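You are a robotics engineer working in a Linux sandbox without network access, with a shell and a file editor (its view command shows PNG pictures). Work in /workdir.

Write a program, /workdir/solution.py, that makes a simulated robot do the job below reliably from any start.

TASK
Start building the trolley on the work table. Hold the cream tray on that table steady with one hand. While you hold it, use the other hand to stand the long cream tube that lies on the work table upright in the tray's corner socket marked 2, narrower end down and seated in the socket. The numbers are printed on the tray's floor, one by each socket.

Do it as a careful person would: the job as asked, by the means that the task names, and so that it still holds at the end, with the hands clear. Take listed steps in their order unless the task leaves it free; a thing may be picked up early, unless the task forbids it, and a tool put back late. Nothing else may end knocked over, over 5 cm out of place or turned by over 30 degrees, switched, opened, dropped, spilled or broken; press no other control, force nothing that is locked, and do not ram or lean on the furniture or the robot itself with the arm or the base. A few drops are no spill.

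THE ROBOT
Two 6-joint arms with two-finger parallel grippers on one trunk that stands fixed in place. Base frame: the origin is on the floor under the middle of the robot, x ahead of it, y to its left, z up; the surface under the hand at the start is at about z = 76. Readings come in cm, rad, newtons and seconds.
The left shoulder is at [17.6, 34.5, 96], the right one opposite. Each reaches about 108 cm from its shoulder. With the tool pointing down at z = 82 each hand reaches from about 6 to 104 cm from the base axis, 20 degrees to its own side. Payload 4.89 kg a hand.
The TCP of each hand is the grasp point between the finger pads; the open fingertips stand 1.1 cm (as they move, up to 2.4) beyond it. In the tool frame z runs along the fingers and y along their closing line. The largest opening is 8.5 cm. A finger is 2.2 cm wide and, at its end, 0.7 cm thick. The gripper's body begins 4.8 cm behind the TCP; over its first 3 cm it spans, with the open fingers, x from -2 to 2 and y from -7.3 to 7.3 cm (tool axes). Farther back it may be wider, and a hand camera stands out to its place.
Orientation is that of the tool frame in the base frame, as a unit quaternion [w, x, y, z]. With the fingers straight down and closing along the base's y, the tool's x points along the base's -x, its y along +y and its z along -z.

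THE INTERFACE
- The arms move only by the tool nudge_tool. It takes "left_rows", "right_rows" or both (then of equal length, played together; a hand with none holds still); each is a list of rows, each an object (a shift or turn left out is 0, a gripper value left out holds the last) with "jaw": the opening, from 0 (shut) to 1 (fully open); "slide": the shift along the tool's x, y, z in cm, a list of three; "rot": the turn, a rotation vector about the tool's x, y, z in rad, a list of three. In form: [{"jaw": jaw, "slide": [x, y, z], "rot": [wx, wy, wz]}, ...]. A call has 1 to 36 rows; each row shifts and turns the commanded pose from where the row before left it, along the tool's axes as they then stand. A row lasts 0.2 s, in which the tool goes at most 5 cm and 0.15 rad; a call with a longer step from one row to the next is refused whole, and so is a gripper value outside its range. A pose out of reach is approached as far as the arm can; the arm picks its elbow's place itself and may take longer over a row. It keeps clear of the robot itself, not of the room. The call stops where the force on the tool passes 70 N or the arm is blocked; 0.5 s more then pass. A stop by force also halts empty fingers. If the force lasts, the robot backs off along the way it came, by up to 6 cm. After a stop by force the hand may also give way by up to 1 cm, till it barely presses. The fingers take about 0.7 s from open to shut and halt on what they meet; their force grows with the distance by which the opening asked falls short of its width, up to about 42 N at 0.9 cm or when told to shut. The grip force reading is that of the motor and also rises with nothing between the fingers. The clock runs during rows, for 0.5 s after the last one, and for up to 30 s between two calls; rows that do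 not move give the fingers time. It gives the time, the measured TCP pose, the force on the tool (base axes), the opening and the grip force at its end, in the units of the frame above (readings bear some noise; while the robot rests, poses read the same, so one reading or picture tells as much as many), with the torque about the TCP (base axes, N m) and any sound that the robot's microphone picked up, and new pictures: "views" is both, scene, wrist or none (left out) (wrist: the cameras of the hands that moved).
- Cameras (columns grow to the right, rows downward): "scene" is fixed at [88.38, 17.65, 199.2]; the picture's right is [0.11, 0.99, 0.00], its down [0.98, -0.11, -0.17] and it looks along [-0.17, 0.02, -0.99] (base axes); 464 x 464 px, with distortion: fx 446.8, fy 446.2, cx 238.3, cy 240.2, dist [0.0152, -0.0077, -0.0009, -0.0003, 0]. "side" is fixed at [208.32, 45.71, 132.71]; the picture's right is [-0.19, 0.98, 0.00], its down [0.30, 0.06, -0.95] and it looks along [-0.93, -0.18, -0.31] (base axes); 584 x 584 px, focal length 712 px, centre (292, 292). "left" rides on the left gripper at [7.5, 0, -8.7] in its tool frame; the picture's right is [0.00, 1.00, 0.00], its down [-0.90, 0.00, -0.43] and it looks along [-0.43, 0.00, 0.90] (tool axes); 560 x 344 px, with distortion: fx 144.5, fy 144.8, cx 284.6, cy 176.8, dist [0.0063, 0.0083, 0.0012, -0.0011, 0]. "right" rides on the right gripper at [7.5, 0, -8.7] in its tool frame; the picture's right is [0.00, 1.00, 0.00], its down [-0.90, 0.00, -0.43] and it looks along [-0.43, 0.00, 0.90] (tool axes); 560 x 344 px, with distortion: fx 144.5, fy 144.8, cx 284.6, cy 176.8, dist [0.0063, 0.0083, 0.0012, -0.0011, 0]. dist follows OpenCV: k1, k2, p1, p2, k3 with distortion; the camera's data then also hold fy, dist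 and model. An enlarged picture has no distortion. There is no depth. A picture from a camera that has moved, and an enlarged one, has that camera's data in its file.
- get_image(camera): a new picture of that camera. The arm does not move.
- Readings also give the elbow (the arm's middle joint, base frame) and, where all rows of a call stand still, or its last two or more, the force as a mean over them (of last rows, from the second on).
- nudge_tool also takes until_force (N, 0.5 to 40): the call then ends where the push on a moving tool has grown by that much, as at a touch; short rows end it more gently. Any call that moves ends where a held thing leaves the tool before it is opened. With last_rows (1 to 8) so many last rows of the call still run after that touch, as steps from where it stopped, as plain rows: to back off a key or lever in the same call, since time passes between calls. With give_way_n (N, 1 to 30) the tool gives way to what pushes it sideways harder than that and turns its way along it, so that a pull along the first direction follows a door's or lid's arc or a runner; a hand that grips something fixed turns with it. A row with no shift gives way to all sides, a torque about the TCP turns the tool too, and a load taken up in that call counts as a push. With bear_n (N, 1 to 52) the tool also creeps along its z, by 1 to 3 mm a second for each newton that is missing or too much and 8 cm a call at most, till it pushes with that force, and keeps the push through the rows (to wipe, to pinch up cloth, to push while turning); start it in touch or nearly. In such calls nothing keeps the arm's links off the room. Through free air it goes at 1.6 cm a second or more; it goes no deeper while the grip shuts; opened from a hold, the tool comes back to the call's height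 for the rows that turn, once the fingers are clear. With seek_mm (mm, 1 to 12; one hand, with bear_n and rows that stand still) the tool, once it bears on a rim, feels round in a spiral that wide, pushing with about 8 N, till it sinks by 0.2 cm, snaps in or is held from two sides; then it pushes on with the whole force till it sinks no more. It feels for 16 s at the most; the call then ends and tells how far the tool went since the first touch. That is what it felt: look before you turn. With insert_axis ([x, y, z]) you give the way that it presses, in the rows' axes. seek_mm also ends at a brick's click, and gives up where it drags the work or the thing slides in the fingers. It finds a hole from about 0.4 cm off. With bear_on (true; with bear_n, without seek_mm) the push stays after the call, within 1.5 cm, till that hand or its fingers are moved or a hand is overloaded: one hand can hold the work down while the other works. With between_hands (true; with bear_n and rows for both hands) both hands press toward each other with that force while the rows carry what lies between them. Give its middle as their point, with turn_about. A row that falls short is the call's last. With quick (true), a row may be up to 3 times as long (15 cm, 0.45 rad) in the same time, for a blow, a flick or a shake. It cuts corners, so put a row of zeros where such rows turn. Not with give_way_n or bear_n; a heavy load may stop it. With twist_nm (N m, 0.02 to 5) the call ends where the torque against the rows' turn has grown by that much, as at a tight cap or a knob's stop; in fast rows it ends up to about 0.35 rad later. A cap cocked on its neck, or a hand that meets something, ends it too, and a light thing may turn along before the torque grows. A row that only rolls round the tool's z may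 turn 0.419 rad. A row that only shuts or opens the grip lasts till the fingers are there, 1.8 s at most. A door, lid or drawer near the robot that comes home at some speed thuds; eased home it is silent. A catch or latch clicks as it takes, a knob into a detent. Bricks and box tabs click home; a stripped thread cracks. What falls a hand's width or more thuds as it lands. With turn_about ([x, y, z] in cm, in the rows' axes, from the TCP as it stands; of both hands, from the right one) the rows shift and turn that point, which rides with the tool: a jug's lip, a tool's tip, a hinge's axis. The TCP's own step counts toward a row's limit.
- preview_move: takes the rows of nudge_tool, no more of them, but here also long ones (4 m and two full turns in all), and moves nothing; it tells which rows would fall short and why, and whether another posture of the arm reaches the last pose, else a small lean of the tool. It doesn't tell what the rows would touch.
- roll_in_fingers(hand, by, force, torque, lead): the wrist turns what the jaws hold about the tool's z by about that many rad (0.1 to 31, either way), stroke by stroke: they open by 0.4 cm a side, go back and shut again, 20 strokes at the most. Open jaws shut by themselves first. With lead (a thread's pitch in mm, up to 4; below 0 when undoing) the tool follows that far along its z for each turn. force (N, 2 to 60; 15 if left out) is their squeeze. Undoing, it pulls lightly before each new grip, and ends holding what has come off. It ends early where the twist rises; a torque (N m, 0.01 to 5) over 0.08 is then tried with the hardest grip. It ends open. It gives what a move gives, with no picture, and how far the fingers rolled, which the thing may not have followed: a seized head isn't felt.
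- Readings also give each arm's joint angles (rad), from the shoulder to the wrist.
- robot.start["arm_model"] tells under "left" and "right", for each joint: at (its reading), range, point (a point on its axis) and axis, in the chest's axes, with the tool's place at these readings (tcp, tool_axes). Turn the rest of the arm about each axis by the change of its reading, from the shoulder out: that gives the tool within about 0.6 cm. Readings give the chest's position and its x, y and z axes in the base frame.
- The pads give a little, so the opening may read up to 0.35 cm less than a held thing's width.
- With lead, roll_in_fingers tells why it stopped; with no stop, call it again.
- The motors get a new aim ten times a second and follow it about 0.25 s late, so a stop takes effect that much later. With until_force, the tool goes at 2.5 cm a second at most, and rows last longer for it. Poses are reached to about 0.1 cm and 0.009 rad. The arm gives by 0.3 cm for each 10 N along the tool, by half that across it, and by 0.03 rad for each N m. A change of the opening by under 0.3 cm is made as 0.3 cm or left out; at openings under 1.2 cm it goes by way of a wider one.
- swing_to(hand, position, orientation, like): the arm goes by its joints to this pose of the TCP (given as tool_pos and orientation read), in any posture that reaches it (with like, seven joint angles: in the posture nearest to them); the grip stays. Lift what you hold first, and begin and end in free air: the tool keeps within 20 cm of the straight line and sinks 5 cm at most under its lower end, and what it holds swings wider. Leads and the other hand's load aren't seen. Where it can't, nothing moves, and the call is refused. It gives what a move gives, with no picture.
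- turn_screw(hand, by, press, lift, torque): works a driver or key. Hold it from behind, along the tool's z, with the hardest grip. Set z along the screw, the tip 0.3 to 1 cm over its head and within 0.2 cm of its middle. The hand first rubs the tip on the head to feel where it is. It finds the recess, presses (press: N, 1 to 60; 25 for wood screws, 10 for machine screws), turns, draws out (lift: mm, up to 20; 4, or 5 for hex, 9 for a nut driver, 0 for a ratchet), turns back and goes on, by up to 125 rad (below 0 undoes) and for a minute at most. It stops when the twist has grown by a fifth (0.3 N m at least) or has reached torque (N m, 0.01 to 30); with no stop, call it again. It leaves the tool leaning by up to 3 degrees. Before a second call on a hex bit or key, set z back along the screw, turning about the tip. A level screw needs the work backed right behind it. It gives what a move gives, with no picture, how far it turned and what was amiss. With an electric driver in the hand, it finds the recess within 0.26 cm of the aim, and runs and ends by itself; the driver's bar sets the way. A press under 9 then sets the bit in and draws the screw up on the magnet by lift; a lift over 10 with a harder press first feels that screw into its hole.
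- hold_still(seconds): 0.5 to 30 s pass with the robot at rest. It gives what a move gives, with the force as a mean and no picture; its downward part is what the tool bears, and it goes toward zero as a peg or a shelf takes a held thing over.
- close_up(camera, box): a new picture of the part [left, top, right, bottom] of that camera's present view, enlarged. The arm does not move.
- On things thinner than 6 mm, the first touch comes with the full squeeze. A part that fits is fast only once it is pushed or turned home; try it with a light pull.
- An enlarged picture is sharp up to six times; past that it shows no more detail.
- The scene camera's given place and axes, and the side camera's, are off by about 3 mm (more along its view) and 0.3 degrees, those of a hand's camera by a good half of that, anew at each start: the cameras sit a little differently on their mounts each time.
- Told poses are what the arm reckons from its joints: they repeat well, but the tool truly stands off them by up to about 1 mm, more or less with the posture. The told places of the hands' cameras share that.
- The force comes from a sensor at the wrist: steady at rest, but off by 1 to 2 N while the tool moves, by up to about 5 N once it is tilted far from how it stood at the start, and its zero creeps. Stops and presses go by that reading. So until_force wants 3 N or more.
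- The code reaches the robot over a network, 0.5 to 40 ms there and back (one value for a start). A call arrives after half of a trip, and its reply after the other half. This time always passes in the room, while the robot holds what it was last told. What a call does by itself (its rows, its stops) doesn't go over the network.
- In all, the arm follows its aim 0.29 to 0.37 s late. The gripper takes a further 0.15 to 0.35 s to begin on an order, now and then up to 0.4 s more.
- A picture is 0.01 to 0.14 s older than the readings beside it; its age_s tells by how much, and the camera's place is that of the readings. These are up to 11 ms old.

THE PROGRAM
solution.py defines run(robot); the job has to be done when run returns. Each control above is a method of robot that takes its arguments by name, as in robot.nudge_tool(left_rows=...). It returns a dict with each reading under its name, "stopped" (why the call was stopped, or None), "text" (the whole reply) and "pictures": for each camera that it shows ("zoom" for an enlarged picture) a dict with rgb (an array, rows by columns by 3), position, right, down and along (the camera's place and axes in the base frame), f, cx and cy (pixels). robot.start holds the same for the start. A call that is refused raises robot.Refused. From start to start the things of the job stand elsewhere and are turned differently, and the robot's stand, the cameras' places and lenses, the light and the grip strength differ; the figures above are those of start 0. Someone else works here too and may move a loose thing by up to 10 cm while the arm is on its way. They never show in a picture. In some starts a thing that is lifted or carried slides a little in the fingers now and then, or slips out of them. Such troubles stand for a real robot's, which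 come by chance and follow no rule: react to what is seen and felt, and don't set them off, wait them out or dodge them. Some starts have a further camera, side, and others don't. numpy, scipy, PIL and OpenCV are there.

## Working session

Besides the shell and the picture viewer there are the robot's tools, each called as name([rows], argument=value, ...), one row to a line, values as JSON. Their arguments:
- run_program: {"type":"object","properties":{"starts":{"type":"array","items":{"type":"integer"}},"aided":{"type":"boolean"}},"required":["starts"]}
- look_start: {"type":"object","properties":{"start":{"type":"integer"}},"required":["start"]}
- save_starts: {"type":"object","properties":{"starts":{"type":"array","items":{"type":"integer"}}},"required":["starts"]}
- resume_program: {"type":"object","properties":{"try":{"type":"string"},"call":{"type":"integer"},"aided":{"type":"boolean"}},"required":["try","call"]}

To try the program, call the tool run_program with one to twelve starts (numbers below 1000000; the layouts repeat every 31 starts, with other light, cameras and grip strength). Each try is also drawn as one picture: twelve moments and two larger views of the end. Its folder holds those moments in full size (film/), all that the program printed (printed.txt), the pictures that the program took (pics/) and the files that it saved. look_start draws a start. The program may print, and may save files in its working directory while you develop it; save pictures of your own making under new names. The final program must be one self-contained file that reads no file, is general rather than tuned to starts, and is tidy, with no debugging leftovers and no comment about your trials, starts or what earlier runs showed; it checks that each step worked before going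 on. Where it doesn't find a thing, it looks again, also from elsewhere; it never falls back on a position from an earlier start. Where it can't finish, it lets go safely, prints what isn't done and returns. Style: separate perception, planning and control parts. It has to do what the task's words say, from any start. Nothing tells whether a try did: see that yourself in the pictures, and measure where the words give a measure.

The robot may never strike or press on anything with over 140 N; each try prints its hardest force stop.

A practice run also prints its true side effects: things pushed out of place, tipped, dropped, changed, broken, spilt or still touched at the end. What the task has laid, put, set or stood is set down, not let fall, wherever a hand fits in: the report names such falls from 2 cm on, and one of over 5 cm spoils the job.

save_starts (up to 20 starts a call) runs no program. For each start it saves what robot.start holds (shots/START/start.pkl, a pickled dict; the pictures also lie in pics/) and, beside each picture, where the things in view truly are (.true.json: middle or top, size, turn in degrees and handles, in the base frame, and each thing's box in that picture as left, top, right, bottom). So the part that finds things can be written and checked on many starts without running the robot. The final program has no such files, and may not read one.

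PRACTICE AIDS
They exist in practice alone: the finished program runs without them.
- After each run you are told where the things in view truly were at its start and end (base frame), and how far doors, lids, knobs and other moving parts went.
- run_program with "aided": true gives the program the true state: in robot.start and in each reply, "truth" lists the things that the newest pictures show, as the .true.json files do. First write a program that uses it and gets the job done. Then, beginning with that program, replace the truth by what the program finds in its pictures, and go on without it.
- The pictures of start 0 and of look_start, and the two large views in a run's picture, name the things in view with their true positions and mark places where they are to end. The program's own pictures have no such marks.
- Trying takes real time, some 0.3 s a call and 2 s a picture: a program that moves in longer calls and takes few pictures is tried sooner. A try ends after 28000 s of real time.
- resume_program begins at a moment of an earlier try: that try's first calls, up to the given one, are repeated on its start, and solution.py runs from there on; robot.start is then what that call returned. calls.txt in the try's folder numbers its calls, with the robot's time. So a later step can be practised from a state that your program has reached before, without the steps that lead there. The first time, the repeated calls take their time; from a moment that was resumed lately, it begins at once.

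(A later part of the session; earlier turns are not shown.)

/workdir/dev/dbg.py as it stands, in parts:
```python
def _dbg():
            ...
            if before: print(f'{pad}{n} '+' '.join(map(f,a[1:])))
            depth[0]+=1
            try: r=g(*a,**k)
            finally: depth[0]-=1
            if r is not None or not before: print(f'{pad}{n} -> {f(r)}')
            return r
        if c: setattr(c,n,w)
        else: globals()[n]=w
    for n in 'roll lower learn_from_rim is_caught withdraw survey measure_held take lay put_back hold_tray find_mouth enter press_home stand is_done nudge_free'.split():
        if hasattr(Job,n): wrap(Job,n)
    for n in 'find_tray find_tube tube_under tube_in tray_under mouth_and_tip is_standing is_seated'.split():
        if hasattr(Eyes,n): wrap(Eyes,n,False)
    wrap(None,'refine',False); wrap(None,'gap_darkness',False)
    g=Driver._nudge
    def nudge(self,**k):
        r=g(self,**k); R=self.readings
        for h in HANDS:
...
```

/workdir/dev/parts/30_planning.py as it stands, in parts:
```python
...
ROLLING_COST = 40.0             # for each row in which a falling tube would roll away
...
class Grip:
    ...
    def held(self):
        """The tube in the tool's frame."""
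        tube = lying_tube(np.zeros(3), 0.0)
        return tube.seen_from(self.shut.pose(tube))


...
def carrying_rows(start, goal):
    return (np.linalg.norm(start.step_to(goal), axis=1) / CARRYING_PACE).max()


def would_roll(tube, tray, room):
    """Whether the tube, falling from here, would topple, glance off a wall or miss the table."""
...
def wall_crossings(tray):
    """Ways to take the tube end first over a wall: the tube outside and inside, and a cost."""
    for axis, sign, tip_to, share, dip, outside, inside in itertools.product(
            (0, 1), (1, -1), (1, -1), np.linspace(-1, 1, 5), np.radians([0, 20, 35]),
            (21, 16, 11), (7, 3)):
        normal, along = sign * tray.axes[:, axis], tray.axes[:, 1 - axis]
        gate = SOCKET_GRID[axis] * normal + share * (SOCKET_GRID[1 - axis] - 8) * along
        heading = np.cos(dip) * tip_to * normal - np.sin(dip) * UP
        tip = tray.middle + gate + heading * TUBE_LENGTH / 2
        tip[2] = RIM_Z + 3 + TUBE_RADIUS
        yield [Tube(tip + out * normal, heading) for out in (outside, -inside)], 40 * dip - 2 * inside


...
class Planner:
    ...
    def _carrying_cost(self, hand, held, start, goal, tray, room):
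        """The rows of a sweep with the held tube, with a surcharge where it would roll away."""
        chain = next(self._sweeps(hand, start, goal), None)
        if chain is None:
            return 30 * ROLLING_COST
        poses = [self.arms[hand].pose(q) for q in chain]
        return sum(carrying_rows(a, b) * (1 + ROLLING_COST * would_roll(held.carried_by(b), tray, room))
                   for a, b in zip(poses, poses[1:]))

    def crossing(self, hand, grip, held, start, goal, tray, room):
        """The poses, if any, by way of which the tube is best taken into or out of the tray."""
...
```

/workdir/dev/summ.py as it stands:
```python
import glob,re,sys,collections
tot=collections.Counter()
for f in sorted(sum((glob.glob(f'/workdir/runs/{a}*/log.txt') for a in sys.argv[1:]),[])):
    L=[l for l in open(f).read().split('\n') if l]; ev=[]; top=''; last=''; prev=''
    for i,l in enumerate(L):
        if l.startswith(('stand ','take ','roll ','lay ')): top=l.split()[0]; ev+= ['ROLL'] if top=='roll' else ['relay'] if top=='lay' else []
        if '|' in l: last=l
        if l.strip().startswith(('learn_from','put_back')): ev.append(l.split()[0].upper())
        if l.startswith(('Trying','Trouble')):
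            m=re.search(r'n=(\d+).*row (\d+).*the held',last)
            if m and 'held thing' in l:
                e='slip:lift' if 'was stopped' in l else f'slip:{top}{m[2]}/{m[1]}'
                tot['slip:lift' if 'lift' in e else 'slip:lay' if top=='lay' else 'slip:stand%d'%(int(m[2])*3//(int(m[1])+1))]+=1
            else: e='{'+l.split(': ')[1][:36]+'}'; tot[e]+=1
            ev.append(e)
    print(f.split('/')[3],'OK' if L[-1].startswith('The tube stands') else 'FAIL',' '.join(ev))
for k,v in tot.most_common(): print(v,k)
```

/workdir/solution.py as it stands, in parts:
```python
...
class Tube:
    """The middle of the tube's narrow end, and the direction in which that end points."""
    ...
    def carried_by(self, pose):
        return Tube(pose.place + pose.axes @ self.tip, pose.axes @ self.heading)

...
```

```bash
cd /workdir/dev; cat parts/40_control.py parts/50_job.py
```

```text
# ======================================================================================
# Control
# ======================================================================================

MAX_ROWS = 36


class Driver:
    """Turns poses into calls of the robot and keeps its newest readings."""

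    def __init__(self, robot):
        self.robot = robot
        self.readings = robot.start

    def pose(self, hand):
        w, x, y, z = self.readings[f"{hand}_orientation"]
        return Pose(np.array(self.readings[f"{hand}_tool_pos"]),
                    Rotation.from_quat([x, y, z, w]).as_matrix())

    def joints(self, hand):
        return np.array(self.readings[f"{hand}_joint angles"])[REAL_JOINTS]

    def opening(self, hand):
        return self.readings[f"{hand}_grip_width"]

    def _nudge(self, **arguments):
        self.readings = self.robot.nudge_tool(**arguments)
        return self.readings["stopped"]

    def _rows(self, hand, poses):
        steps = (a.step_to(b) for a, b in zip([self.pose(hand), *poses], poses))
        return [{"slide": shift.tolist(), "rot": turn.tolist()} for shift, turn in steps]

    def follow(self, paths, **options):
        """Runs each hand through its poses; gives the reason if that was stopped."""
        for first in range(0, max(map(len, paths.values())), MAX_ROWS):
            rows = {f"{hand}_rows": self._rows(hand, poses[first:first + MAX_ROWS])
                    for hand, poses in paths.items() if len(poses) > first}
            count = max(map(len, rows.values()))
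            stopped = self._nudge(**{name: some + [{}] * (count - len(some))
                                     for name, some in rows.items()}, **options)
            if stopped:
                return stopped
        return None

    def straight(self, hand, goal, stride=1.5, **options):
        return self.follow({hand: self.pose(hand).line_to(goal, stride)}, **options)

    def set_jaws(self, hand, opening):
        self._nudge(**{f"{hand}_rows": [{"jaw": opening / FULL_OPENING}, {}, {}]})

    def rest(self, seconds=0.5):
        self.readings = self.robot.hold_still(seconds=seconds)


# ======================================================================================
# The job
# ======================================================================================

ROUNDS = 50
DEAD_ENDS = 3                   # so many in a row end the job
RELAY_COST = 3.0                # for having to move the tube before it can be stood
TUBE_OPENINGS = (3.3, 3.8)      # what the jaws read with the tube well between them
LOOSE_OPENINGS = (2.0, 8.0)     # and with the tube between them in any way
WALL_OPENINGS = (1.0, 2.6)
SEATING_FORCES = (22, 31, 40)
LONGEST_SLIDE = 8.0             # how far the upright tube can sink in the fingers before it lands


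class Job:
    """The steps of the task. Each checks its result and raises Trouble where it isn't right."""

    def __init__(self, robot):
        self.refused = robot.Refused
        self.driver = Driver(robot)
        self.eyes = Eyes(robot, self.driver.pose)
        self.planner = Planner(robot.start)
        self.tray = self.tube = self.room = None
        self.carrier = self.grip = self.held = None
        self.standing, self.seated = None, False

    # ---- Moving ---------------------------------------------------------------------------

    def travel(self, hand, goal):
        """Takes a hand along a clear route to a pose or to joint angles."""
        arms, driver, other = self.planner.arms, self.driver, other_hand(hand)
        posture = arms[hand].joints(goal) if isinstance(goal, Pose) else goal
        if posture is None:
            raise Trouble(f"the {hand} hand can't reach its goal")
        if np.abs(posture - driver.joints(hand)).max() < 0.02:
            return
        obstacles = [arms[other].body(driver.joints(other))]
        if self.carrier == other:
            obstacles.append(self.held.carried_by(driver.pose(other)).body())
        if self.standing:
            obstacles.append(self.standing.body())
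        held = self.held if self.carrier == hand else None
        route = self.planner.route(hand, driver.joints(hand), posture, np.vstack(obstacles), held)
        poses = self.planner.poses_along(hand, route, *(CARRYING_PACE if held else EMPTY_PACE))
        stopped = driver.follow({hand: poses})
        if stopped or np.linalg.norm(driver.pose(hand).place - poses[-1].place) > 1.5:
            raise Trouble(f"the {hand} hand didn't arrive: {stopped or 'it fell short'}")

    def slide(self, hand, goal, stride=1.5, **options):
        """Takes a hand straight to a pose on a way that should be free."""
        if self.planner.arms[hand].joints(goal) is None:
            raise Trouble(f"the {hand} hand can't reach its goal")
        stopped = self.driver.straight(hand, goal, stride, **options)
        if stopped:
            raise Trouble(f"the {hand} hand was stopped: {stopped}")

    def rise(self, hand, height):
        """Lifts a hand straight up, if it is lower than that, as far as the arm reaches."""
        pose = self.driver.pose(hand)
        for lift in np.arange(height - pose.place[2], 0.5, -1.0):
            if self.planner.arms[hand].joints(pose.shifted(lift * UP)) is not None:
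                return self.slide(hand, pose.shifted(lift * UP))

    def retire(self, hand):
        """Opens an empty hand, lifts it clear of the tray, and parks it."""
        if self.driver.opening(hand) < NARROW_OPENING - 0.5:
            self.driver.set_jaws(hand, NARROW_OPENING)
        self.rise(hand, RIM_Z + 7)
        self.travel(hand, self.planner.arms[hand].park)

    def withdraw(self):
        """Lets go of the tray, lays down what is still held, and parks both arms."""
        if self.carrier:
            self.driver.set_jaws(self.carrier, 0)
            if self.driver.opening(self.carrier) > LOOSE_OPENINGS[0]:
                with contextlib.suppress(Trouble):
                    self.retire(other_hand(self.carrier))
                self.put_back()
            self.carrier = None
        first, second = sorted(HANDS, key=self.driver.opening)
        try:
            self.retire(first)
        except Trouble:
            first, second = second, first
            self.retire(first)
        self.retire(second)

    # ---- Looking --------------------------------------------------------------------------

    def views(self):
        """Views of the table: the fixed camera's twice, then the hands' from above."""
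        yield self.eyes.look("scene")
        self.driver.rest(2.0)
        yield self.eyes.look("scene")
        scene = self.eyes.lens("scene").pose
        middle = on_sight_line(scene.place, scene.place + scene.axes[:, 2], TABLE_Z)
        for shift, hand in itertools.product((0, -20, 20), HANDS):
            lookout = lookout_pose(self.planner.arms[hand].base, middle + [shift, 0, 0])
            try:
                self.travel(hand, lookout)
            except Trouble:
                continue
            yield self.eyes.look(hand)
            self.retire(hand)

    def survey(self):
        """Finds the tray, its wanted socket and the lying tube."""
        tray = None
        for view in self.views():
            tray = tray or self.eyes.find_tray(view, self.tray)
            found = tray and self.eyes.find_tube(view, tray)
            if found:
                self.tray, (self.tube, self.room), self.standing = tray, found, None
                return self.withdraw()
        raise DeadEnd("the tube wasn't found" if tray else "the tray's socket wasn't found")

    def check_grip(self, openings=TUBE_OPENINGS):
        opening = self.driver.opening(self.carrier)
        if not openings[0] < opening < openings[1]:
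            raise Trouble(f"the {self.carrier} jaws read {opening:.1f} cm, not the tube's width")

    def measure_held(self):
        """Checks that the tube is still well in the fingers, and finds how it sits there."""
        hand = self.carrier
        self.check_grip()
        held = self.eyes.tube_in(hand, self.held)
        if held is None:
            self.held = Tube(self.held.at(-LONGEST_SLIDE), self.held.heading)
            self.grip = replace(self.grip, from_tip=self.grip.from_tip + LONGEST_SLIDE / 2)
            raise Trouble(f"the tube's tip isn't seen from the {hand} hand")
        self.held, meant = held, self.grip.held
        along = held.tip @ held.heading - self.grip.from_tip
        deeper = held.at(held.tip @ held.heading)[2] - meant.at(meant.tip @ meant.heading)[2]
        if angle_between(held.heading, meant.heading) > 0.36 or abs(along) > 4.5 or deeper > 1.0:
            raise Trouble(f"the tube has slid too far in the {hand} hand")

    # ---- Handling the tube ----------------------------------------------------------------

    def see_tube(self, hand, with_ends=True):
        seen = self.eyes.tube_under(hand, self.tube, self.tray, with_ends)
        if seen is None:
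            raise Trouble("the tube is no longer where it was seen")
        return seen

    def reach_for(self, hand, grip):
        """Puts the open fingers round the lying tube, looking again at each height on the way."""
        for height in (3.5, 0.0):
            self.tube = self.see_tube(hand)
            self.slide(hand, grip.pose(self.tube).shifted(height * UP), 0.5, until_force=8)
        seen = self.see_tube(hand, with_ends=False)
        if np.linalg.norm(seen.at(grip.from_tip) - self.tube.at(grip.from_tip)) > 1.0:
            raise Trouble("the tube has moved between the fingers")

    def take(self, hand, grip):
        """Picks the lying tube up. The grip counts as a misgrip until the jaws have the tube."""
        self.driver.set_jaws(hand, grip.jaws)
        self.planner.misgrips.append(Misgrip(hand, grip.jaws, grip.pose(self.tube)))
        self.travel(hand, grip.pose(self.tube).shifted(LOOK_HEIGHT * UP))
        self.reach_for(hand, grip)
        if grip.skew:
            self.tube = grip.held.carried_by(self.driver.pose(hand))
        self.carrier, self.grip = hand, grip.shut
        self.held = self.tube.seen_from(self.driver.pose(hand))
        self.driver.set_jaws(hand, 0)
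        self.check_grip()
        self.planner.misgrips.clear()
        self.slide(hand, self.driver.pose(hand).shifted(LOOK_HEIGHT * UP))
        self.check_grip()

    def roll(self, hand, grip, direction):
        """Rolls the tube away from what it lies against, in strokes of the shut fingertips."""
        self.planner.misgrips.clear()
        self.driver.set_jaws(hand, 0)
        self.travel(hand, grip.pose(self.tube).shifted(LOOK_HEIGHT * UP))
        on_top = grip.pose(self.see_tube(hand)).shifted(FINGERTIPS_ON_TOP * UP)
        for offset in (-0.4, 1.0, 2.4):
            start = on_top.shifted(offset * direction)
            self.slide(hand, start.shifted(1.5 * UP), 0.5, until_force=6)
            if not self.driver.straight(hand, start.shifted(-2.2 * UP), 0.15, until_force=4):
                break
            pressing = self.driver.pose(hand).shifted(-0.2 * UP)
            stroke = pressing.line_to(pressing.shifted(2.8 * direction), 0.3)
            self.driver.follow({hand: [pressing, *stroke]})
            self.rise(hand, start.place[2] + 1.5)
        self.rise(hand, RIM_Z + 7)

    def lift_clear(self):
        """Lifts the held tube until all of it is above the tray's rim."""
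        pose = self.driver.pose(self.carrier)
        hanging = pose.place[2] - lowest(self.held.carried_by(pose).body())
        self.rise(self.carrier, RIM_Z + 3 + hanging)

    def carry(self, goal):
        """Takes the lying tube to a pose; over a wall of the tray it goes end first."""
        hand = self.carrier
        for pose in self.planner.crossing(hand, self.grip, self.held, self.driver.pose(hand), goal,
                                          self.tray, self.room):
            self.travel(hand, pose)
        self.travel(hand, goal)

    def lay(self, place):
        """Sets the held tube down by touch, and lets go of it."""
        hand, pose = self.carrier, self.grip.pose(place)
        now = self.driver.pose(hand)
        if level_distance(now.place, pose.place) > 1.5 or now.axes[:, 0] @ pose.axes[:, 0] < 0.995:
            self.lift_clear()
            self.carry(pose.shifted(LOOK_HEIGHT * UP))
        self.driver.straight(hand, pose.shifted(0.8 * UP), 0.5, until_force=6)
        self.check_grip(LOOSE_OPENINGS)
        self.driver.straight(hand, pose.shifted(-0.3 * UP), 0.2, until_force=5)
        self.driver.set_jaws(hand, self.grip.jaws)
        self.carrier = None

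    def put_back(self):
        """Lays the held tube where it lay if the hand is still there, or else at a free place."""
        hand, pose = self.carrier, self.driver.pose(self.carrier)
        if level_distance(pose.place, self.grip.pose(self.tube).place) < 1.5:
            return self.lay(self.tube)
        self.tray = self.eyes.find_tray(self.eyes.look("scene"), self.tray) or self.tray
        if self.held.carried_by(pose).heading[2] < -0.8:
            self.lift_clear()
            facing = azimuth(pose.axes[:, 2])
            for lowered in self.planner.raising_poses(hand, self.held, self.tray, facing)[::-1]:
                with contextlib.suppress(Trouble):
                    self.travel(hand, lowered)
                self.check_grip(LOOSE_OPENINGS)
        near = self.held.carried_by(self.driver.pose(hand))
        self.lay(self.planner.lay_place(hand, self.grip, near, self.tray, self.room) or self.tube)

    # ---- Holding the tray -----------------------------------------------------------------

    def hold_tray(self, roles):
        """Grips a wall of the tray; gives the tray as it was last seen."""
        hand = roles.holder
        self.driver.set_jaws(hand, NARROW_OPENING)
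        self.travel(hand, roles.hold.pose(self.tray).shifted(LOOK_HEIGHT * UP))
        tray = (self.eyes.tray_under(hand, self.tray)
                or self.eyes.find_tray(self.eyes.look("scene"), self.tray))
        if tray is None or tray.distance_to(self.tray) > 3.0:
            raise Trouble("the tray is no longer where it was seen")
        for height in (3.5, 0.0):
            self.slide(hand, roles.hold.pose(tray).shifted(height * UP), 0.5, until_force=8)
        self.driver.set_jaws(hand, 0)
        self.check_hold(hand)
        return tray

    def check_hold(self, hand):
        if not WALL_OPENINGS[0] < self.driver.opening(hand) < WALL_OPENINGS[1]:
            raise Trouble(f"the {hand} hand hasn't got the tray's wall")

    # ---- Standing the tube ----------------------------------------------------------------

    def tip(self):
        return self.held.carried_by(self.driver.pose(self.carrier)).tip

    def is_caught(self, lift):
        """Lifts the upright tube with a light pull; tells whether the socket holds it back."""
        goal = self.driver.pose(self.carrier).shifted(lift * UP)
        return lift > 0.3 and bool(self.driver.straight(self.carrier, goal, 0.25, until_force=4.5))

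    def lower(self, mouth, facing):
        """Lowers the tip till it is resisted; tells whether it is in the socket, not on its rim."""
        hand = self.carrier
        for _ in range(3):
            self.slide(hand, standing_pose(self.held, mouth + 0.6 * UP, facing), 0.5)
            if level_distance(self.tip(), mouth) < 0.05:
                break
        past_home = standing_pose(self.held, mouth - (SPIGOT_LENGTH + 1.2) * UP, facing)
        resisted = self.driver.straight(hand, past_home, 0.15, until_force=6)
        self.check_grip()
        if not resisted:
            raise Trouble("the tube's tip meets nothing where the socket should be")
        return mouth[2] - self.tip()[2] > 0.6

    def learn_from_rim(self, mouth):
        """A tip that rests on the rim is at its height: moves it there along the sight line."""
        pose, eye = self.driver.pose(self.carrier), self.eyes.lens(self.carrier).pose.place
        tube = self.held.carried_by(pose)
        edge = tube.tip + SPIGOT_RADIUS * level(azimuth(eye - tube.tip))
        tip = tube.tip + on_sight_line(eye, edge, mouth[2]) - edge
        self.held = Tube(tip, unit(tip - tube.at(self.grip.from_tip))).seen_from(pose)

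    def enter(self, socket, roles):
        """Guides the tip into the socket until its push fit resists; gives the mouth's place."""
        hand, touches, misses = self.carrier, 0, 0
        for _ in range(12):
            if self.is_caught(socket[2] + HOVER - self.tip()[2]):
                return socket
            self.slide(hand, standing_pose(self.held, socket + HOVER * UP, roles.facing), 1.0)
            self.check_hold(roles.holder)
            mouth, tip_is_there = self.eyes.mouth_and_tip(hand, socket, self.held)
            if not tip_is_there:
                if mouth is None and self.is_caught(1.2):
                    return socket
                self.measure_held()
            elif mouth is None:
                misses += 1
                if misses > 3:
                    raise Trouble(f"the socket's mouth isn't seen from the {hand} hand")
                # The tube hides a mouth that lies beyond it.
                socket = socket + 0.8 * level(roles.facing)
            elif level_distance(mouth, socket) < 0.6:
                if self.lower(mouth + feeling_offset(touches), roles.facing):
                    return mouth
                self.learn_from_rim(mouth)
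                touches += 1
            socket = socket if mouth is None else mouth
        raise Trouble("the tube doesn't enter the socket")

    def press_home(self, mouth):
        """Presses the tube down, harder each time, until no gap is seen or it yields no more."""
        hand = self.carrier
        for force in SEATING_FORCES:
            before = self.driver.pose(hand)
            self.driver.straight(hand, before.shifted(-2.4 * UP), 0.1, until_force=force)
            self.check_grip()
            sunk = before.place[2] - self.driver.pose(hand).place[2]
            if self.eyes.is_seated(hand, mouth) or (force > SEATING_FORCES[0] and sunk < 0.06):
                return True
        return False

    def stand(self, roles, grip):
        """Takes the tube, holds the tray, seats the tube, and lets go of the tube first."""
        hand = roles.stander
        self.take(hand, grip)
        self.measure_held()
        first, *further = self.planner.raising_poses(hand, self.held, self.tray, roles.facing) + [
            waiting_pose(self.held, self.tray, roles.facing, roles.waiting_tilt)]
        self.carry(first)
        for pose in further:
            self.travel(hand, pose)
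        self.measure_held()
        tray = self.hold_tray(roles)
        mouth = self.enter(tray.socket, roles)
        self.seated = self.press_home(mouth)
        self.driver.set_jaws(hand, FULL_OPENING)
        self.carrier, self.standing = None, Tube(mouth - SPIGOT_LENGTH * UP, -UP)
        self.slide(hand, self.driver.pose(hand).shifted(backing_off(roles.facing)), 1.0)

    # ---- The whole ------------------------------------------------------------------------

    def ways(self):
        """The hands' possible roles, best first, each with its grip if it can take the tube now."""
        options = []
        for hand in HANDS:
            roles = self.planner.roles(self.tray, hand)
            if roles:
                grip = self.planner.standing_grip(hand, self.tube, self.tray)
                options.append((roles.cost + (0 if grip else RELAY_COST), roles, grip))
        if not options:
            raise DeadEnd("the arms can't reach both the socket and a wall of the tray")
        return [option[1:] for option in sorted(options, key=by_cost)]

    def work(self):
        """Stands the tube, or first moves it to where the hand that must stand it can take it."""
        if not self.planner.is_stuck(self.tube):
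            for roles, grip in self.ways():
                if grip:
                    return self.stand(roles, grip)
                relay = self.planner.relay(self.tube, self.tray, self.room, roles.stander)
                if relay:
                    hand, grip, place = relay
                    self.take(hand, grip)
                    return self.lay(place)
        roll = self.planner.roll(self.tube, self.tray, self.room)
        if roll is None:
            raise DeadEnd("neither hand can reach the tube")
        return self.roll(*roll)

    def set_down_here(self):
        """Sets the held tube down plumb or level, whichever is nearer, and draws the hand out."""
        hand, driver = self.carrier, self.driver
        tube = self.held.carried_by(driver.pose(hand))
        heading = -UP if tube.heading[2] < -0.7 else level(azimuth(tube.heading))
        pose = driver.pose(hand).turned(turn_onto(tube.heading, heading), tube.tip)
        for goal in (pose, pose.shifted((TABLE_Z + 2 - pose.place[2]) * UP)):
            driver.straight(hand, goal, 0.5, until_force=5)
        driver.set_jaws(hand, FULL_OPENING)
        pose = driver.pose(hand)
        self.carrier, self.standing = None, self.held.carried_by(pose)
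        driver.straight(hand, pose.shifted(-10 * pose.axes[:, 2]), 1.0, until_force=8)

    def give_up(self):
        """Leaves the tube resting somewhere, and the hands open and parked."""
        with contextlib.suppress(Trouble, self.refused):
            self.withdraw()
        with contextlib.suppress(Trouble, self.refused):
            if self.carrier:
                self.set_down_here()
            self.withdraw()

    def run(self):
        """Works in rounds, each from parked arms and a new look; gives what isn't done, or None."""
        dead_ends = 0
        for _ in range(ROUNDS):
            try:
                self.withdraw()
                if self.standing and self.eyes.is_standing(self.standing):
                    return None if self.seated else "the tube stands in the socket, but not home"
                self.survey()
                self.work()
            except (Trouble, self.refused) as trouble:
                print(f"Trouble: {trouble}.")
                dead_ends = dead_ends + 1 if isinstance(trouble, DeadEnd) else 0
                if dead_ends == DEAD_ENDS:
                    break
        self.give_up()
        return "the tube isn't seen standing in the socket"


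def run(robot):
    missing = Job(robot).run()
    if missing:
        print(f"Not done: {missing}.")
    else:
        print(f"The tube stands seated in socket {WANTED_SOCKET}.")
```

```bash
cd /workdir/dev; python - <<'EOF'
p='parts/30_planning.py'
s=open(p).read()
old="""        yield [Tube(tip + out * normal, heading) for out in (outside, -inside)], 40 * dip - 2 * inside
"""
new="""        tubes = [Tube(tip + out * normal, heading) for out in (outside, -inside)]
        yield tubes, 40 * dip - 2 * inside
"""
assert old in s; s=s.replace(old,new)
old="""        return sum(carrying_rows(a, b) * (1 + ROLLING_COST * would_roll(held.carried_by(b), tray, room))
                   for a, b in zip(poses, poses[1:]))
"""
new="""        rolls = [would_roll(held.carried_by(pose), tray, room) for pose in poses[1:]]
        return np.dot(list(map(carrying_rows, poses, poses[1:])), 1 + ROLLING_COST * np.array(rolls))
"""
new="""        return sum(
            carrying_rows(a, b) * (1 + ROLLING_COST * would_roll(held.carried_by(b), tray, room))
            for a, b in zip(poses, poses[1:]))
"""
assert old in s; s=s.replace(old,new)
open(p,'w').write(s)
s=open('dbg.py').read()
s=s.replace("'roll lower learn","'carry roll lower learn")
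open('dbg.py','w').write(s)
EOF
awk 'length>100 {print FILENAME": "FNR": "length}' parts/*.py; python build.py dbg.py; python -c "import ast;ast.parse(open('/workdir/solution.py').read())"; ls /workdir/runs | tail -3
```

```text
055_start334
055_start339
055_start35562
```

run_program(starts=[403,404,405,406,407,408,409,410,411,412,413,414])

```text
start 403: the program ran to its end; ended at 172 s after 77 calls; force stops 0; side effects: none; picture: runs/056_start403/film.png
truly, at the start (base frame, cm): base tray middle [93.0, 37.2, 78.3], turned -6.0 degrees; trolley post middle [70.2, -15.1, 77.7], turned -124.0 degrees; base tray socket number 2 top [106.8, 10.6, 78.5], turned -6.0 degrees
truly, at the end (base frame, cm): base tray middle [92.9, 37.0, 78.3], turned -6.0 degrees; trolley post middle [106.9, 10.5, 95.5], turned -55.0 degrees; base tray socket number 2 top [106.9, 10.5, 78.5], turned -6.0 degrees

start 404: the program ran to its end; ended at 176 s after 83 calls; force stops 0; side effects: none; picture: runs/056_start404/film.png
truly, at the start (base frame, cm): base tray middle [80.2, 36.0, 78.3], turned 20.0 degrees; trolley post middle [75.2, -15.1, 77.7], turned -124.0 degrees; base tray socket number 2 top [104.4, 18.3, 78.5], turned 20.0 degrees
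truly, at the end (base frame, cm): base tray middle [79.9, 35.9, 78.3], turned 20.0 degrees; trolley post middle [104.0, 18.0, 95.5], turned -57.0 degrees; base tray socket number 2 top [104.0, 18.0, 78.5], turned 20.0 degrees

start 405: the program ran to its end; ended at 219 s after 102 calls; force stops 0; side effects: none; picture: runs/056_start405/film.png
truly, at the start (base frame, cm): base tray middle [79.3, 32.5, 78.3], turned 163.0 degrees; trolley post middle [80.2, -20.1, 77.7], turned -124.0 degrees; base tray socket number 2 top [70.7, 61.2, 78.5], turned 163.0 degrees
truly, at the end (base frame, cm): base tray middle [79.3, 32.4, 78.3], turned 163.0 degrees; trolley post middle [70.6, 61.1, 95.5], turned -48.0 degrees; base tray socket number 2 top [70.6, 61.1, 78.5], turned 163.0 degrees

start 406: the program ran to its end; ended at 154 s after 66 calls; force stops 0; side effects: none; picture: runs/056_start406/film.png
truly, at the start (base frame, cm): base tray middle [87.2, 34.8, 78.3], turned 159.0 degrees; trolley post middle [75.2, -10.1, 77.7], turned -124.0 degrees; base tray socket number 2 top [80.7, 64.0, 78.5], turned 159.0 degrees
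truly, at the end (base frame, cm): base tray middle [87.1, 34.6, 78.3], turned 159.0 degrees; trolley post middle [80.5, 63.8, 95.5], turned -142.0 degrees; base tray socket number 2 top [80.5, 63.8, 78.5], turned 159.0 degrees

start 407: the program ran to its end; ended at 264 s after 120 calls; force stops 0; side effects: none; picture: runs/056_start407/film.png
truly, at the start (base frame, cm): base tray middle [79.9, 42.0, 78.3], turned 50.0 degrees; trolley post middle [70.2, -15.1, 77.7], turned -124.0 degrees; base tray socket number 2 top [109.6, 38.3, 78.5], turned 50.0 degrees
truly, at the end (base frame, cm): base tray middle [79.8, 41.9, 78.3], turned 50.0 degrees; trolley post middle [109.6, 38.3, 95.5], turned 60.0 degrees; base tray socket number 2 top [109.6, 38.3, 78.5], turned 50.0 degrees

start 408: the program ran to its end; ended at 164 s after 75 calls; force stops 0; side effects: none; picture: runs/056_start408/film.png
truly, at the start (base frame, cm): base tray middle [75.4, 25.1, 78.3], turned -2.0 degrees; trolley post middle [60.2, -20.1, 77.7], turned -124.0 degrees; base tray socket number 2 top [91.2, -0.4, 78.5], turned -2.0 degrees
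truly, at the end (base frame, cm): base tray middle [75.3, 24.9, 78.3], turned -2.0 degrees; trolley post middle [90.7, -0.7, 95.5], turned -96.0 degrees; base tray socket number 2 top [90.7, -0.7, 78.5], turned -2.0 degrees

start 409: the program ran to its end; ended at 166 s after 70 calls; force stops 0; side effects: none; picture: runs/056_start409/film.png
truly, at the start (base frame, cm): base tray middle [79.3, 36.5, 78.3], turned 41.0 degrees; trolley post middle [75.2, -15.1, 77.7], turned -124.0 degrees; base tray socket number 2 top [108.2, 28.6, 78.5], turned 41.0 degrees
truly, at the end (base frame, cm): base tray middle [79.4, 36.3, 78.3], turned 42.0 degrees; trolley post middle [108.3, 28.5, 95.5], turned 153.0 degrees; base tray socket number 2 top [108.3, 28.5, 78.5], turned 42.0 degrees

start 410: the program ran to its end; ended at 114 s after 55 calls; force stops 0; side effects: none; picture: runs/056_start410/film.png
truly, at the start (base frame, cm): base tray middle [92.9, 43.5, 78.3], turned -129.0 degrees; trolley post middle [75.2, -10.1, 77.7], turned -124.0 degrees; base tray socket number 2 top [63.1, 46.5, 78.5], turned -129.0 degrees
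truly, at the end (base frame, cm): base tray middle [92.6, 43.8, 78.3], turned -129.0 degrees; trolley post middle [62.8, 46.6, 95.5], turned 83.0 degrees; base tray socket number 2 top [62.8, 46.6, 78.5], turned -129.0 degrees

start 411: the program ran to its end; ended at 443 s after 212 calls; force stops 0; side effects: none; picture: runs/056_start411/film.png
truly, at the start (base frame, cm): base tray middle [80.5, 39.8, 78.3], turned 122.0 degrees; trolley post middle [80.2, -15.1, 77.7], turned -124.0 degrees; base tray socket number 2 top [92.8, 67.1, 78.5], turned 122.0 degrees
truly, at the end (base frame, cm): base tray middle [80.5, 39.7, 78.3], turned 122.0 degrees; trolley post middle [92.8, 67.0, 95.5], turned -95.0 degrees; base tray socket number 2 top [92.8, 67.0, 78.5], turned 122.0 degrees

start 412: the program ran to its end; ended at 93 s after 40 calls; force stops 0; side effects: none; picture: runs/056_start412/film.png
truly, at the start (base frame, cm): base tray middle [102.5, 20.8, 78.3], turned -113.0 degrees; trolley post middle [75.2, -20.1, 77.7], turned -124.0 degrees; base tray socket number 2 top [73.0, 15.5, 78.5], turned -113.0 degrees
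truly, at the end (base frame, cm): base tray middle [102.4, 20.8, 78.3], turned -113.0 degrees; trolley post middle [72.9, 15.5, 95.5], turned 24.0 degrees; base tray socket number 2 top [72.9, 15.5, 78.5], turned -113.0 degrees

start 413: the program ran to its end; ended at 135 s after 60 calls; force stops 0; side effects: none; picture: runs/056_start413/film.png
truly, at the start (base frame, cm): base tray middle [66.7, 20.5, 78.3], turned 74.0 degrees; trolley post middle [50.2, -30.1, 77.7], turned -124.0 degrees; base tray socket number 2 top [95.3, 29.3, 78.5], turned 74.0 degrees
truly, at the end (base frame, cm): base tray middle [66.6, 20.3, 78.3], turned 74.0 degrees; trolley post middle [95.2, 29.2, 95.5], turned -24.0 degrees; base tray socket number 2 top [95.2, 29.2, 78.5], turned 74.0 degrees

start 414: the program ran to its end; ended at 97 s after 48 calls; force stops 0; side effects: none; picture: runs/056_start414/film.png
truly, at the start (base frame, cm): base tray middle [90.3, 41.1, 78.3], turned -47.0 degrees; trolley post middle [75.2, -15.1, 77.7], turned -124.0 degrees; base tray socket number 2 top [83.5, 11.9, 78.5], turned -47.0 degrees
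truly, at the end (base frame, cm): base tray middle [90.2, 41.1, 78.3], turned -47.0 degrees; trolley post middle [83.4, 12.0, 95.5], turned 32.0 degrees; base tray socket number 2 top [83.4, 12.0, 78.5], turned -47.0 degrees
```

```bash
cd /workdir/dev; python summ.py 056
```

```text
056_start403 OK slip:lift relay slip:lay6/6
056_start404 OK relay slip:stand18/22
056_start405 OK {the tube is no longer where it was s} relay slip:lay13/24 relay LEARN_FROM_RIM LEARN_FROM_RIM
056_start406 OK slip:lift {the tube is no longer where it was s}
056_start407 OK relay slip:lift slip:lift slip:lift slip:lift
056_start408 OK slip:stand12/14 slip:lift
056_start409 OK {the tube is no longer where it was s} relay
056_start410 OK {the tube is no longer where it was s} LEARN_FROM_RIM
056_start411 OK relay slip:stand7/12 slip:lift slip:lift relay slip:lift slip:lift slip:stand11/16 relay slip:stand5/7
056_start412 OK 
056_start413 OK relay
056_start414 OK LEARN_FROM_RIM
11 slip:lift
4 {the tube is no longer where it was s}
3 slip:stand1
2 slip:lay
2 slip:stand2
```

run_program(starts=[415,416,417,418,419,420,421,422,423,424,425,426])

```text
start 415: the program ran to its end; ended at 309 s after 159 calls; force stops 0; side effects: none; picture: runs/057_start415/film.png
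truly, at the start (base frame, cm): base tray middle [75.8, 35.6, 78.3], turned -65.0 degrees; trolley post middle [75.2, -15.1, 77.7], turned -124.0 degrees; base tray socket number 2 top [59.9, 10.2, 78.5], turned -65.0 degrees
truly, at the end (base frame, cm): base tray middle [75.7, 35.7, 78.3], turned -66.0 degrees; trolley post middle [59.7, 10.4, 95.5], turned -62.0 degrees; base tray socket number 2 top [59.7, 10.4, 78.5], turned -66.0 degrees

start 416: the program ran to its end; ended at 140 s after 66 calls; force stops 0; side effects: none; picture: runs/057_start416/film.png
truly, at the start (base frame, cm): base tray middle [74.5, 30.5, 78.3], turned -159.0 degrees; trolley post middle [70.2, -15.1, 77.7], turned -124.0 degrees; base tray socket number 2 top [50.3, 48.1, 78.5], turned -159.0 degrees
truly, at the end (base frame, cm): base tray middle [74.5, 30.5, 78.3], turned -159.0 degrees; trolley post middle [50.2, 48.1, 95.5], turned -37.0 degrees; base tray socket number 2 top [50.2, 48.1, 78.5], turned -159.0 degrees

start 417: the program ran to its end; ended at 154 s after 69 calls; force stops 0; side effects: none; picture: runs/057_start417/film.png
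truly, at the start (base frame, cm): base tray middle [65.9, 18.8, 78.3], turned 76.0 degrees; trolley post middle [50.2, -30.1, 77.7], turned -124.0 degrees; base tray socket number 2 top [94.1, 28.8, 78.5], turned 76.0 degrees
truly, at the end (base frame, cm): base tray middle [65.9, 18.6, 78.3], turned 76.0 degrees; trolley post middle [94.1, 28.7, 95.5], turned 2.0 degrees; base tray socket number 2 top [94.1, 28.7, 78.5], turned 76.0 degrees

start 418: the program ran to its end; ended at 132 s after 62 calls; force stops 0; side effects: none; picture: runs/057_start418/film.png
truly, at the start (base frame, cm): base tray middle [63.5, 16.4, 78.3], turned 100.0 degrees; trolley post middle [50.2, -30.1, 77.7], turned -124.0 degrees; base tray socket number 2 top [85.3, 37.0, 78.5], turned 100.0 degrees
truly, at the end (base frame, cm): base tray middle [63.5, 16.2, 78.3], turned 100.0 degrees; trolley post middle [85.2, 36.9, 95.5], turned -6.0 degrees; base tray socket number 2 top [85.2, 36.9, 78.5], turned 100.0 degrees

start 419: the program ran to its end; ended at 106 s after 51 calls; force stops 0; side effects: none; picture: runs/057_start419/film.png
truly, at the start (base frame, cm): base tray middle [72.5, 27.2, 78.3], turned 14.0 degrees; trolley post middle [50.2, -20.1, 77.7], turned -124.0 degrees; base tray socket number 2 top [94.7, 7.1, 78.5], turned 14.0 degrees
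truly, at the end (base frame, cm): base tray middle [72.4, 27.3, 78.3], turned 14.0 degrees; trolley post middle [94.6, 7.2, 95.5], turned 51.0 degrees; base tray socket number 2 top [94.6, 7.2, 78.5], turned 14.0 degrees

start 420: the program ran to its end; ended at 153 s after 69 calls; force stops 0; side effects: none; picture: runs/057_start420/film.png
truly, at the start (base frame, cm): base tray middle [78.5, 46.1, 78.3], turned 33.0 degrees; trolley post middle [75.2, -10.1, 77.7], turned -124.0 degrees; base tray socket number 2 top [105.9, 34.0, 78.5], turned 33.0 degrees
truly, at the end (base frame, cm): base tray middle [78.5, 46.1, 78.3], turned 33.0 degrees; trolley post middle [105.9, 33.9, 95.5], turned -35.0 degrees; base tray socket number 2 top [105.9, 33.9, 78.5], turned 33.0 degrees

start 421: the program ran to its end; ended at 205 s after 88 calls; force stops 0; side effects: none; picture: runs/057_start421/film.png
truly, at the start (base frame, cm): base tray middle [84.2, 24.4, 78.3], turned 100.0 degrees; trolley post middle [80.2, -20.1, 77.7], turned -124.0 degrees; base tray socket number 2 top [105.9, 45.1, 78.5], turned 100.0 degrees
truly, at the end (base frame, cm): base tray middle [84.0, 24.3, 78.3], turned 100.0 degrees; trolley post middle [105.7, 44.9, 95.5], turned 71.0 degrees; base tray socket number 2 top [105.7, 44.9, 78.5], turned 100.0 degrees

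start 422: the program ran to its end; ended at 387 s after 172 calls; force stops 0; side effects: none; picture: runs/057_start422/film.png
truly, at the start (base frame, cm): base tray middle [94.5, 38.7, 78.3], turned 153.0 degrees; trolley post middle [80.2, -15.1, 77.7], turned -124.0 degrees; base tray socket number 2 top [91.0, 68.4, 78.5], turned 153.0 degrees
truly, at the end (base frame, cm): base tray middle [94.4, 38.7, 78.3], turned 153.0 degrees; trolley post middle [91.0, 68.5, 95.5], turned 126.0 degrees; base tray socket number 2 top [91.0, 68.5, 78.5], turned 153.0 degrees

start 423: the program ran to its end; ended at 191 s after 97 calls; force stops 0; side effects: none; picture: runs/057_start423/film.png
truly, at the start (base frame, cm): base tray middle [87.9, 31.5, 78.3], turned -40.0 degrees; trolley post middle [80.2, -15.1, 77.7], turned -124.0 degrees; base tray socket number 2 top [84.6, 1.7, 78.5], turned -40.0 degrees
truly, at the end (base frame, cm): base tray middle [87.7, 31.6, 78.3], turned -40.0 degrees; trolley post middle [84.3, 1.9, 95.5], turned 29.0 degrees; base tray socket number 2 top [84.3, 1.9, 78.5], turned -40.0 degrees

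start 424: the program ran to its end; ended at 139 s after 64 calls; force stops 0; side effects: none; picture: runs/057_start424/film.png
truly, at the start (base frame, cm): base tray middle [73.8, 10.7, 78.3], turned 77.0 degrees; trolley post middle [50.2, -30.1, 77.7], turned -124.0 degrees; base tray socket number 2 top [101.9, 21.0, 78.5], turned 77.0 degrees
truly, at the end (base frame, cm): base tray middle [73.8, 10.6, 78.3], turned 77.0 degrees; trolley post middle [101.8, 21.0, 95.5], turned -15.0 degrees; base tray socket number 2 top [101.8, 21.0, 78.5], turned 77.0 degrees

start 425: the program ran to its end; ended at 452 s after 208 calls; force stops 0; side effects: none; picture: runs/057_start425/film.png
truly, at the start (base frame, cm): base tray middle [87.6, 34.6, 78.3], turned 145.0 degrees; trolley post middle [75.2, -15.1, 77.7], turned -124.0 degrees; base tray socket number 2 top [88.4, 64.5, 78.5], turned 145.0 degrees
truly, at the end (base frame, cm): base tray middle [87.7, 34.6, 78.3], turned 145.0 degrees; trolley post middle [88.6, 64.6, 95.5], turned 31.0 degrees; base tray socket number 2 top [88.6, 64.6, 78.5], turned 145.0 degrees

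start 426: the program ran to its end; ended at 202 s after 96 calls; force stops 0; side effects: none; picture: runs/057_start426/film.png
truly, at the start (base frame, cm): base tray middle [84.4, 26.1, 78.3], turned 3.0 degrees; trolley post middle [75.2, -20.1, 77.7], turned -124.0 degrees; base tray socket number 2 top [102.0, 1.9, 78.5], turned 3.0 degrees
truly, at the end (base frame, cm): base tray middle [84.1, 26.1, 78.3], turned 3.0 degrees; trolley post middle [101.9, 2.0, 95.5], turned -20.0 degrees; base tray socket number 2 top [101.9, 2.0, 78.5], turned 3.0 degrees
```

```bash
cd /workdir/dev; python summ.py 057
```

```text
057_start415 OK slip:stand6/8 slip:lift slip:lift slip:lift slip:stand5/6 slip:lift slip:lift LEARN_FROM_RIM
057_start416 OK {the tube is no longer where it was s} slip:lift
057_start417 OK {the tube is no longer where it was s} slip:stand15/17
057_start418 OK relay
057_start419 OK {the tube is no longer where it was s}
057_start420 OK relay LEARN_FROM_RIM
057_start421 OK relay {the tube is no longer where it was s} relay
057_start422 OK slip:lift relay slip:lay1/10 relay slip:stand8/8 slip:lift slip:lift relay slip:lift
057_start423 OK slip:lift slip:lift slip:lift LEARN_FROM_RIM
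057_start424 OK relay
057_start425 OK slip:lift slip:lift slip:lift slip:lift slip:lift relay slip:stand11/12 slip:lift slip:stand9/16 relay
057_start426 OK slip:stand9/10 slip:stand13/23 relay {the left jaws read 1.8 cm, not the t}
19 slip:lift
6 slip:stand2
4 {the tube is no longer where it was s}
2 slip:stand1
1 slip:lay
1 {the left jaws read 1.8 cm, not the t}
```

run_program(starts=[427,428,429,430,431,432,433,500,501,502,503,504])

```text
start 427: the program ran to its end; ended at 272 s after 118 calls; force stops 0; side effects: none; picture: runs/058_start427/film.png
truly, at the start (base frame, cm): base tray middle [84.3, 30.2, 78.3], turned 18.0 degrees; trolley post middle [75.2, -15.1, 77.7], turned -124.0 degrees; base tray socket number 2 top [107.8, 11.6, 78.5], turned 18.0 degrees
truly, at the end (base frame, cm): base tray middle [84.2, 30.1, 78.3], turned 18.0 degrees; trolley post middle [107.6, 11.4, 95.5], turned -47.0 degrees; base tray socket number 2 top [107.6, 11.4, 78.5], turned 18.0 degrees

start 428: the program ran to its end; ended at 151 s after 69 calls; force stops 0; side effects: none; picture: runs/058_start428/film.png
truly, at the start (base frame, cm): base tray middle [69.3, 21.5, 78.3], turned 111.0 degrees; trolley post middle [50.2, -30.1, 77.7], turned -124.0 degrees; base tray socket number 2 top [86.7, 45.9, 78.5], turned 111.0 degrees
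truly, at the end (base frame, cm): base tray middle [69.3, 21.5, 78.3], turned 111.0 degrees; trolley post middle [86.6, 45.9, 95.5], turned -131.0 degrees; base tray socket number 2 top [86.6, 45.9, 78.5], turned 111.0 degrees

start 429: the program ran to its end; ended at 117 s after 52 calls; force stops 0; side effects: none; picture: runs/058_start429/film.png
truly, at the start (base frame, cm): base tray middle [83.3, 32.8, 78.3], turned -77.0 degrees; trolley post middle [70.2, -10.1, 77.7], turned -124.0 degrees; base tray socket number 2 top [62.6, 11.1, 78.5], turned -77.0 degrees
truly, at the end (base frame, cm): base tray middle [83.3, 32.8, 78.3], turned -77.0 degrees; trolley post middle [62.6, 11.1, 95.5], turned 42.0 degrees; base tray socket number 2 top [62.6, 11.1, 78.5], turned -77.0 degrees

start 430: the program ran to its end; ended at 470 s after 223 calls; force stops 0; side effects: none; picture: runs/058_start430/film.png
truly, at the start (base frame, cm): base tray middle [89.9, 30.2, 78.3], turned -155.0 degrees; trolley post middle [80.2, -15.1, 77.7], turned -124.0 degrees; base tray socket number 2 top [64.4, 46.0, 78.5], turned -155.0 degrees
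truly, at the end (base frame, cm): base tray middle [90.1, 30.2, 78.3], turned -155.0 degrees; trolley post middle [64.7, 46.1, 95.5], turned -42.0 degrees; base tray socket number 2 top [64.7, 46.1, 78.5], turned -155.0 degrees

start 431: the program ran to its end; ended at 87 s after 42 calls; force stops 0; side effects: none; picture: runs/058_start431/film.png
truly, at the start (base frame, cm): base tray middle [90.1, 29.5, 78.3], turned -53.0 degrees; trolley post middle [75.2, -15.1, 77.7], turned -124.0 degrees; base tray socket number 2 top [79.9, 1.3, 78.5], turned -53.0 degrees
truly, at the end (base frame, cm): base tray middle [90.0, 29.6, 78.3], turned -54.0 degrees; trolley post middle [79.6, 1.5, 95.5], turned 22.0 degrees; base tray socket number 2 top [79.6, 1.5, 78.5], turned -54.0 degrees

start 432: the program ran to its end; ended at 170 s after 75 calls; force stops 0; side effects: none; picture: runs/058_start432/film.png
truly, at the start (base frame, cm): base tray middle [75.2, 5.1, 78.3], turned 89.0 degrees; trolley post middle [50.2, -30.1, 77.7], turned -124.0 degrees; base tray socket number 2 top [100.6, 21.0, 78.5], turned 89.0 degrees
truly, at the end (base frame, cm): base tray middle [75.2, 5.0, 78.3], turned 89.0 degrees; trolley post middle [100.6, 21.0, 95.5], turned -114.0 degrees; base tray socket number 2 top [100.6, 21.0, 78.5], turned 89.0 degrees

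start 433: the program ran to its end; ended at 965 s after 430 calls; force stops 0; side effects: none; picture: runs/058_start433/film.png
truly, at the start (base frame, cm): base tray middle [84.8, 27.1, 78.3], turned 135.0 degrees; trolley post middle [75.2, -20.1, 77.7], turned -124.0 degrees; base tray socket number 2 top [90.7, 56.5, 78.5], turned 135.0 degrees
truly, at the end (base frame, cm): base tray middle [84.8, 27.1, 78.3], turned 135.0 degrees; trolley post middle [64.2, 10.0, 82.2], turned 137.0 degrees; base tray socket number 2 top [90.7, 56.5, 78.5], turned 135.0 degrees
Not done: the tube isn't seen standing in the socket.

start 500: the program ran to its end; ended at 722 s after 327 calls; force stops 0; side effects: none; picture: runs/058_start500/film.png
truly, at the start (base frame, cm): base tray middle [79.9, 42.0, 78.3], turned 50.0 degrees; trolley post middle [70.2, -15.1, 77.7], turned -124.0 degrees; base tray socket number 2 top [109.6, 38.4, 78.5], turned 50.0 degrees
truly, at the end (base frame, cm): base tray middle [80.2, 41.6, 78.3], turned 50.0 degrees; trolley post middle [109.9, 38.2, 95.5], turned 78.0 degrees; base tray socket number 2 top [109.9, 38.2, 78.5], turned 50.0 degrees

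start 501: the program ran to its end; ended at 202 s after 99 calls; force stops 0; side effects: none; picture: runs/058_start501/film.png
truly, at the start (base frame, cm): base tray middle [75.4, 25.1, 78.3], turned -2.0 degrees; trolley post middle [60.2, -20.1, 77.7], turned -124.0 degrees; base tray socket number 2 top [91.2, -0.4, 78.5], turned -2.0 degrees
truly, at the end (base frame, cm): base tray middle [74.9, 25.0, 78.3], turned -2.0 degrees; trolley post middle [90.5, -0.6, 95.5], turned 104.0 degrees; base tray socket number 2 top [90.5, -0.6, 78.5], turned -2.0 degrees

start 502: the program ran to its end; ended at 166 s after 71 calls; force stops 0; side effects: none; picture: runs/058_start502/film.png
truly, at the start (base frame, cm): base tray middle [79.3, 36.5, 78.3], turned 41.0 degrees; trolley post middle [75.2, -15.1, 77.7], turned -124.0 degrees; base tray socket number 2 top [108.2, 28.6, 78.5], turned 41.0 degrees
truly, at the end (base frame, cm): base tray middle [79.3, 36.4, 78.3], turned 42.0 degrees; trolley post middle [108.2, 28.6, 95.5], turned 135.0 degrees; base tray socket number 2 top [108.2, 28.6, 78.5], turned 42.0 degrees

start 503: the program ran to its end; ended at 82 s after 38 calls; force stops 0; side effects: none; picture: runs/058_start503/film.png
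truly, at the start (base frame, cm): base tray middle [92.9, 43.5, 78.3], turned -129.0 degrees; trolley post middle [75.2, -10.1, 77.7], turned -124.0 degrees; base tray socket number 2 top [63.1, 46.4, 78.5], turned -129.0 degrees
truly, at the end (base frame, cm): base tray middle [92.8, 43.5, 78.3], turned -129.0 degrees; trolley post middle [63.0, 46.5, 95.5], turned 49.0 degrees; base tray socket number 2 top [63.0, 46.5, 78.5], turned -129.0 degrees

start 504: the program ran to its end; ended at 139 s after 58 calls; force stops 0; side effects: none; picture: runs/058_start504/film.png
truly, at the start (base frame, cm): base tray middle [80.5, 39.8, 78.3], turned 122.0 degrees; trolley post middle [80.2, -15.1, 77.7], turned -124.0 degrees; base tray socket number 2 top [92.8, 67.1, 78.5], turned 122.0 degrees
truly, at the end (base frame, cm): base tray middle [80.5, 39.8, 78.3], turned 122.0 degrees; trolley post middle [92.8, 67.2, 95.5], turned 9.0 degrees; base tray socket number 2 top [92.8, 67.2, 78.5], turned 122.0 degrees
```

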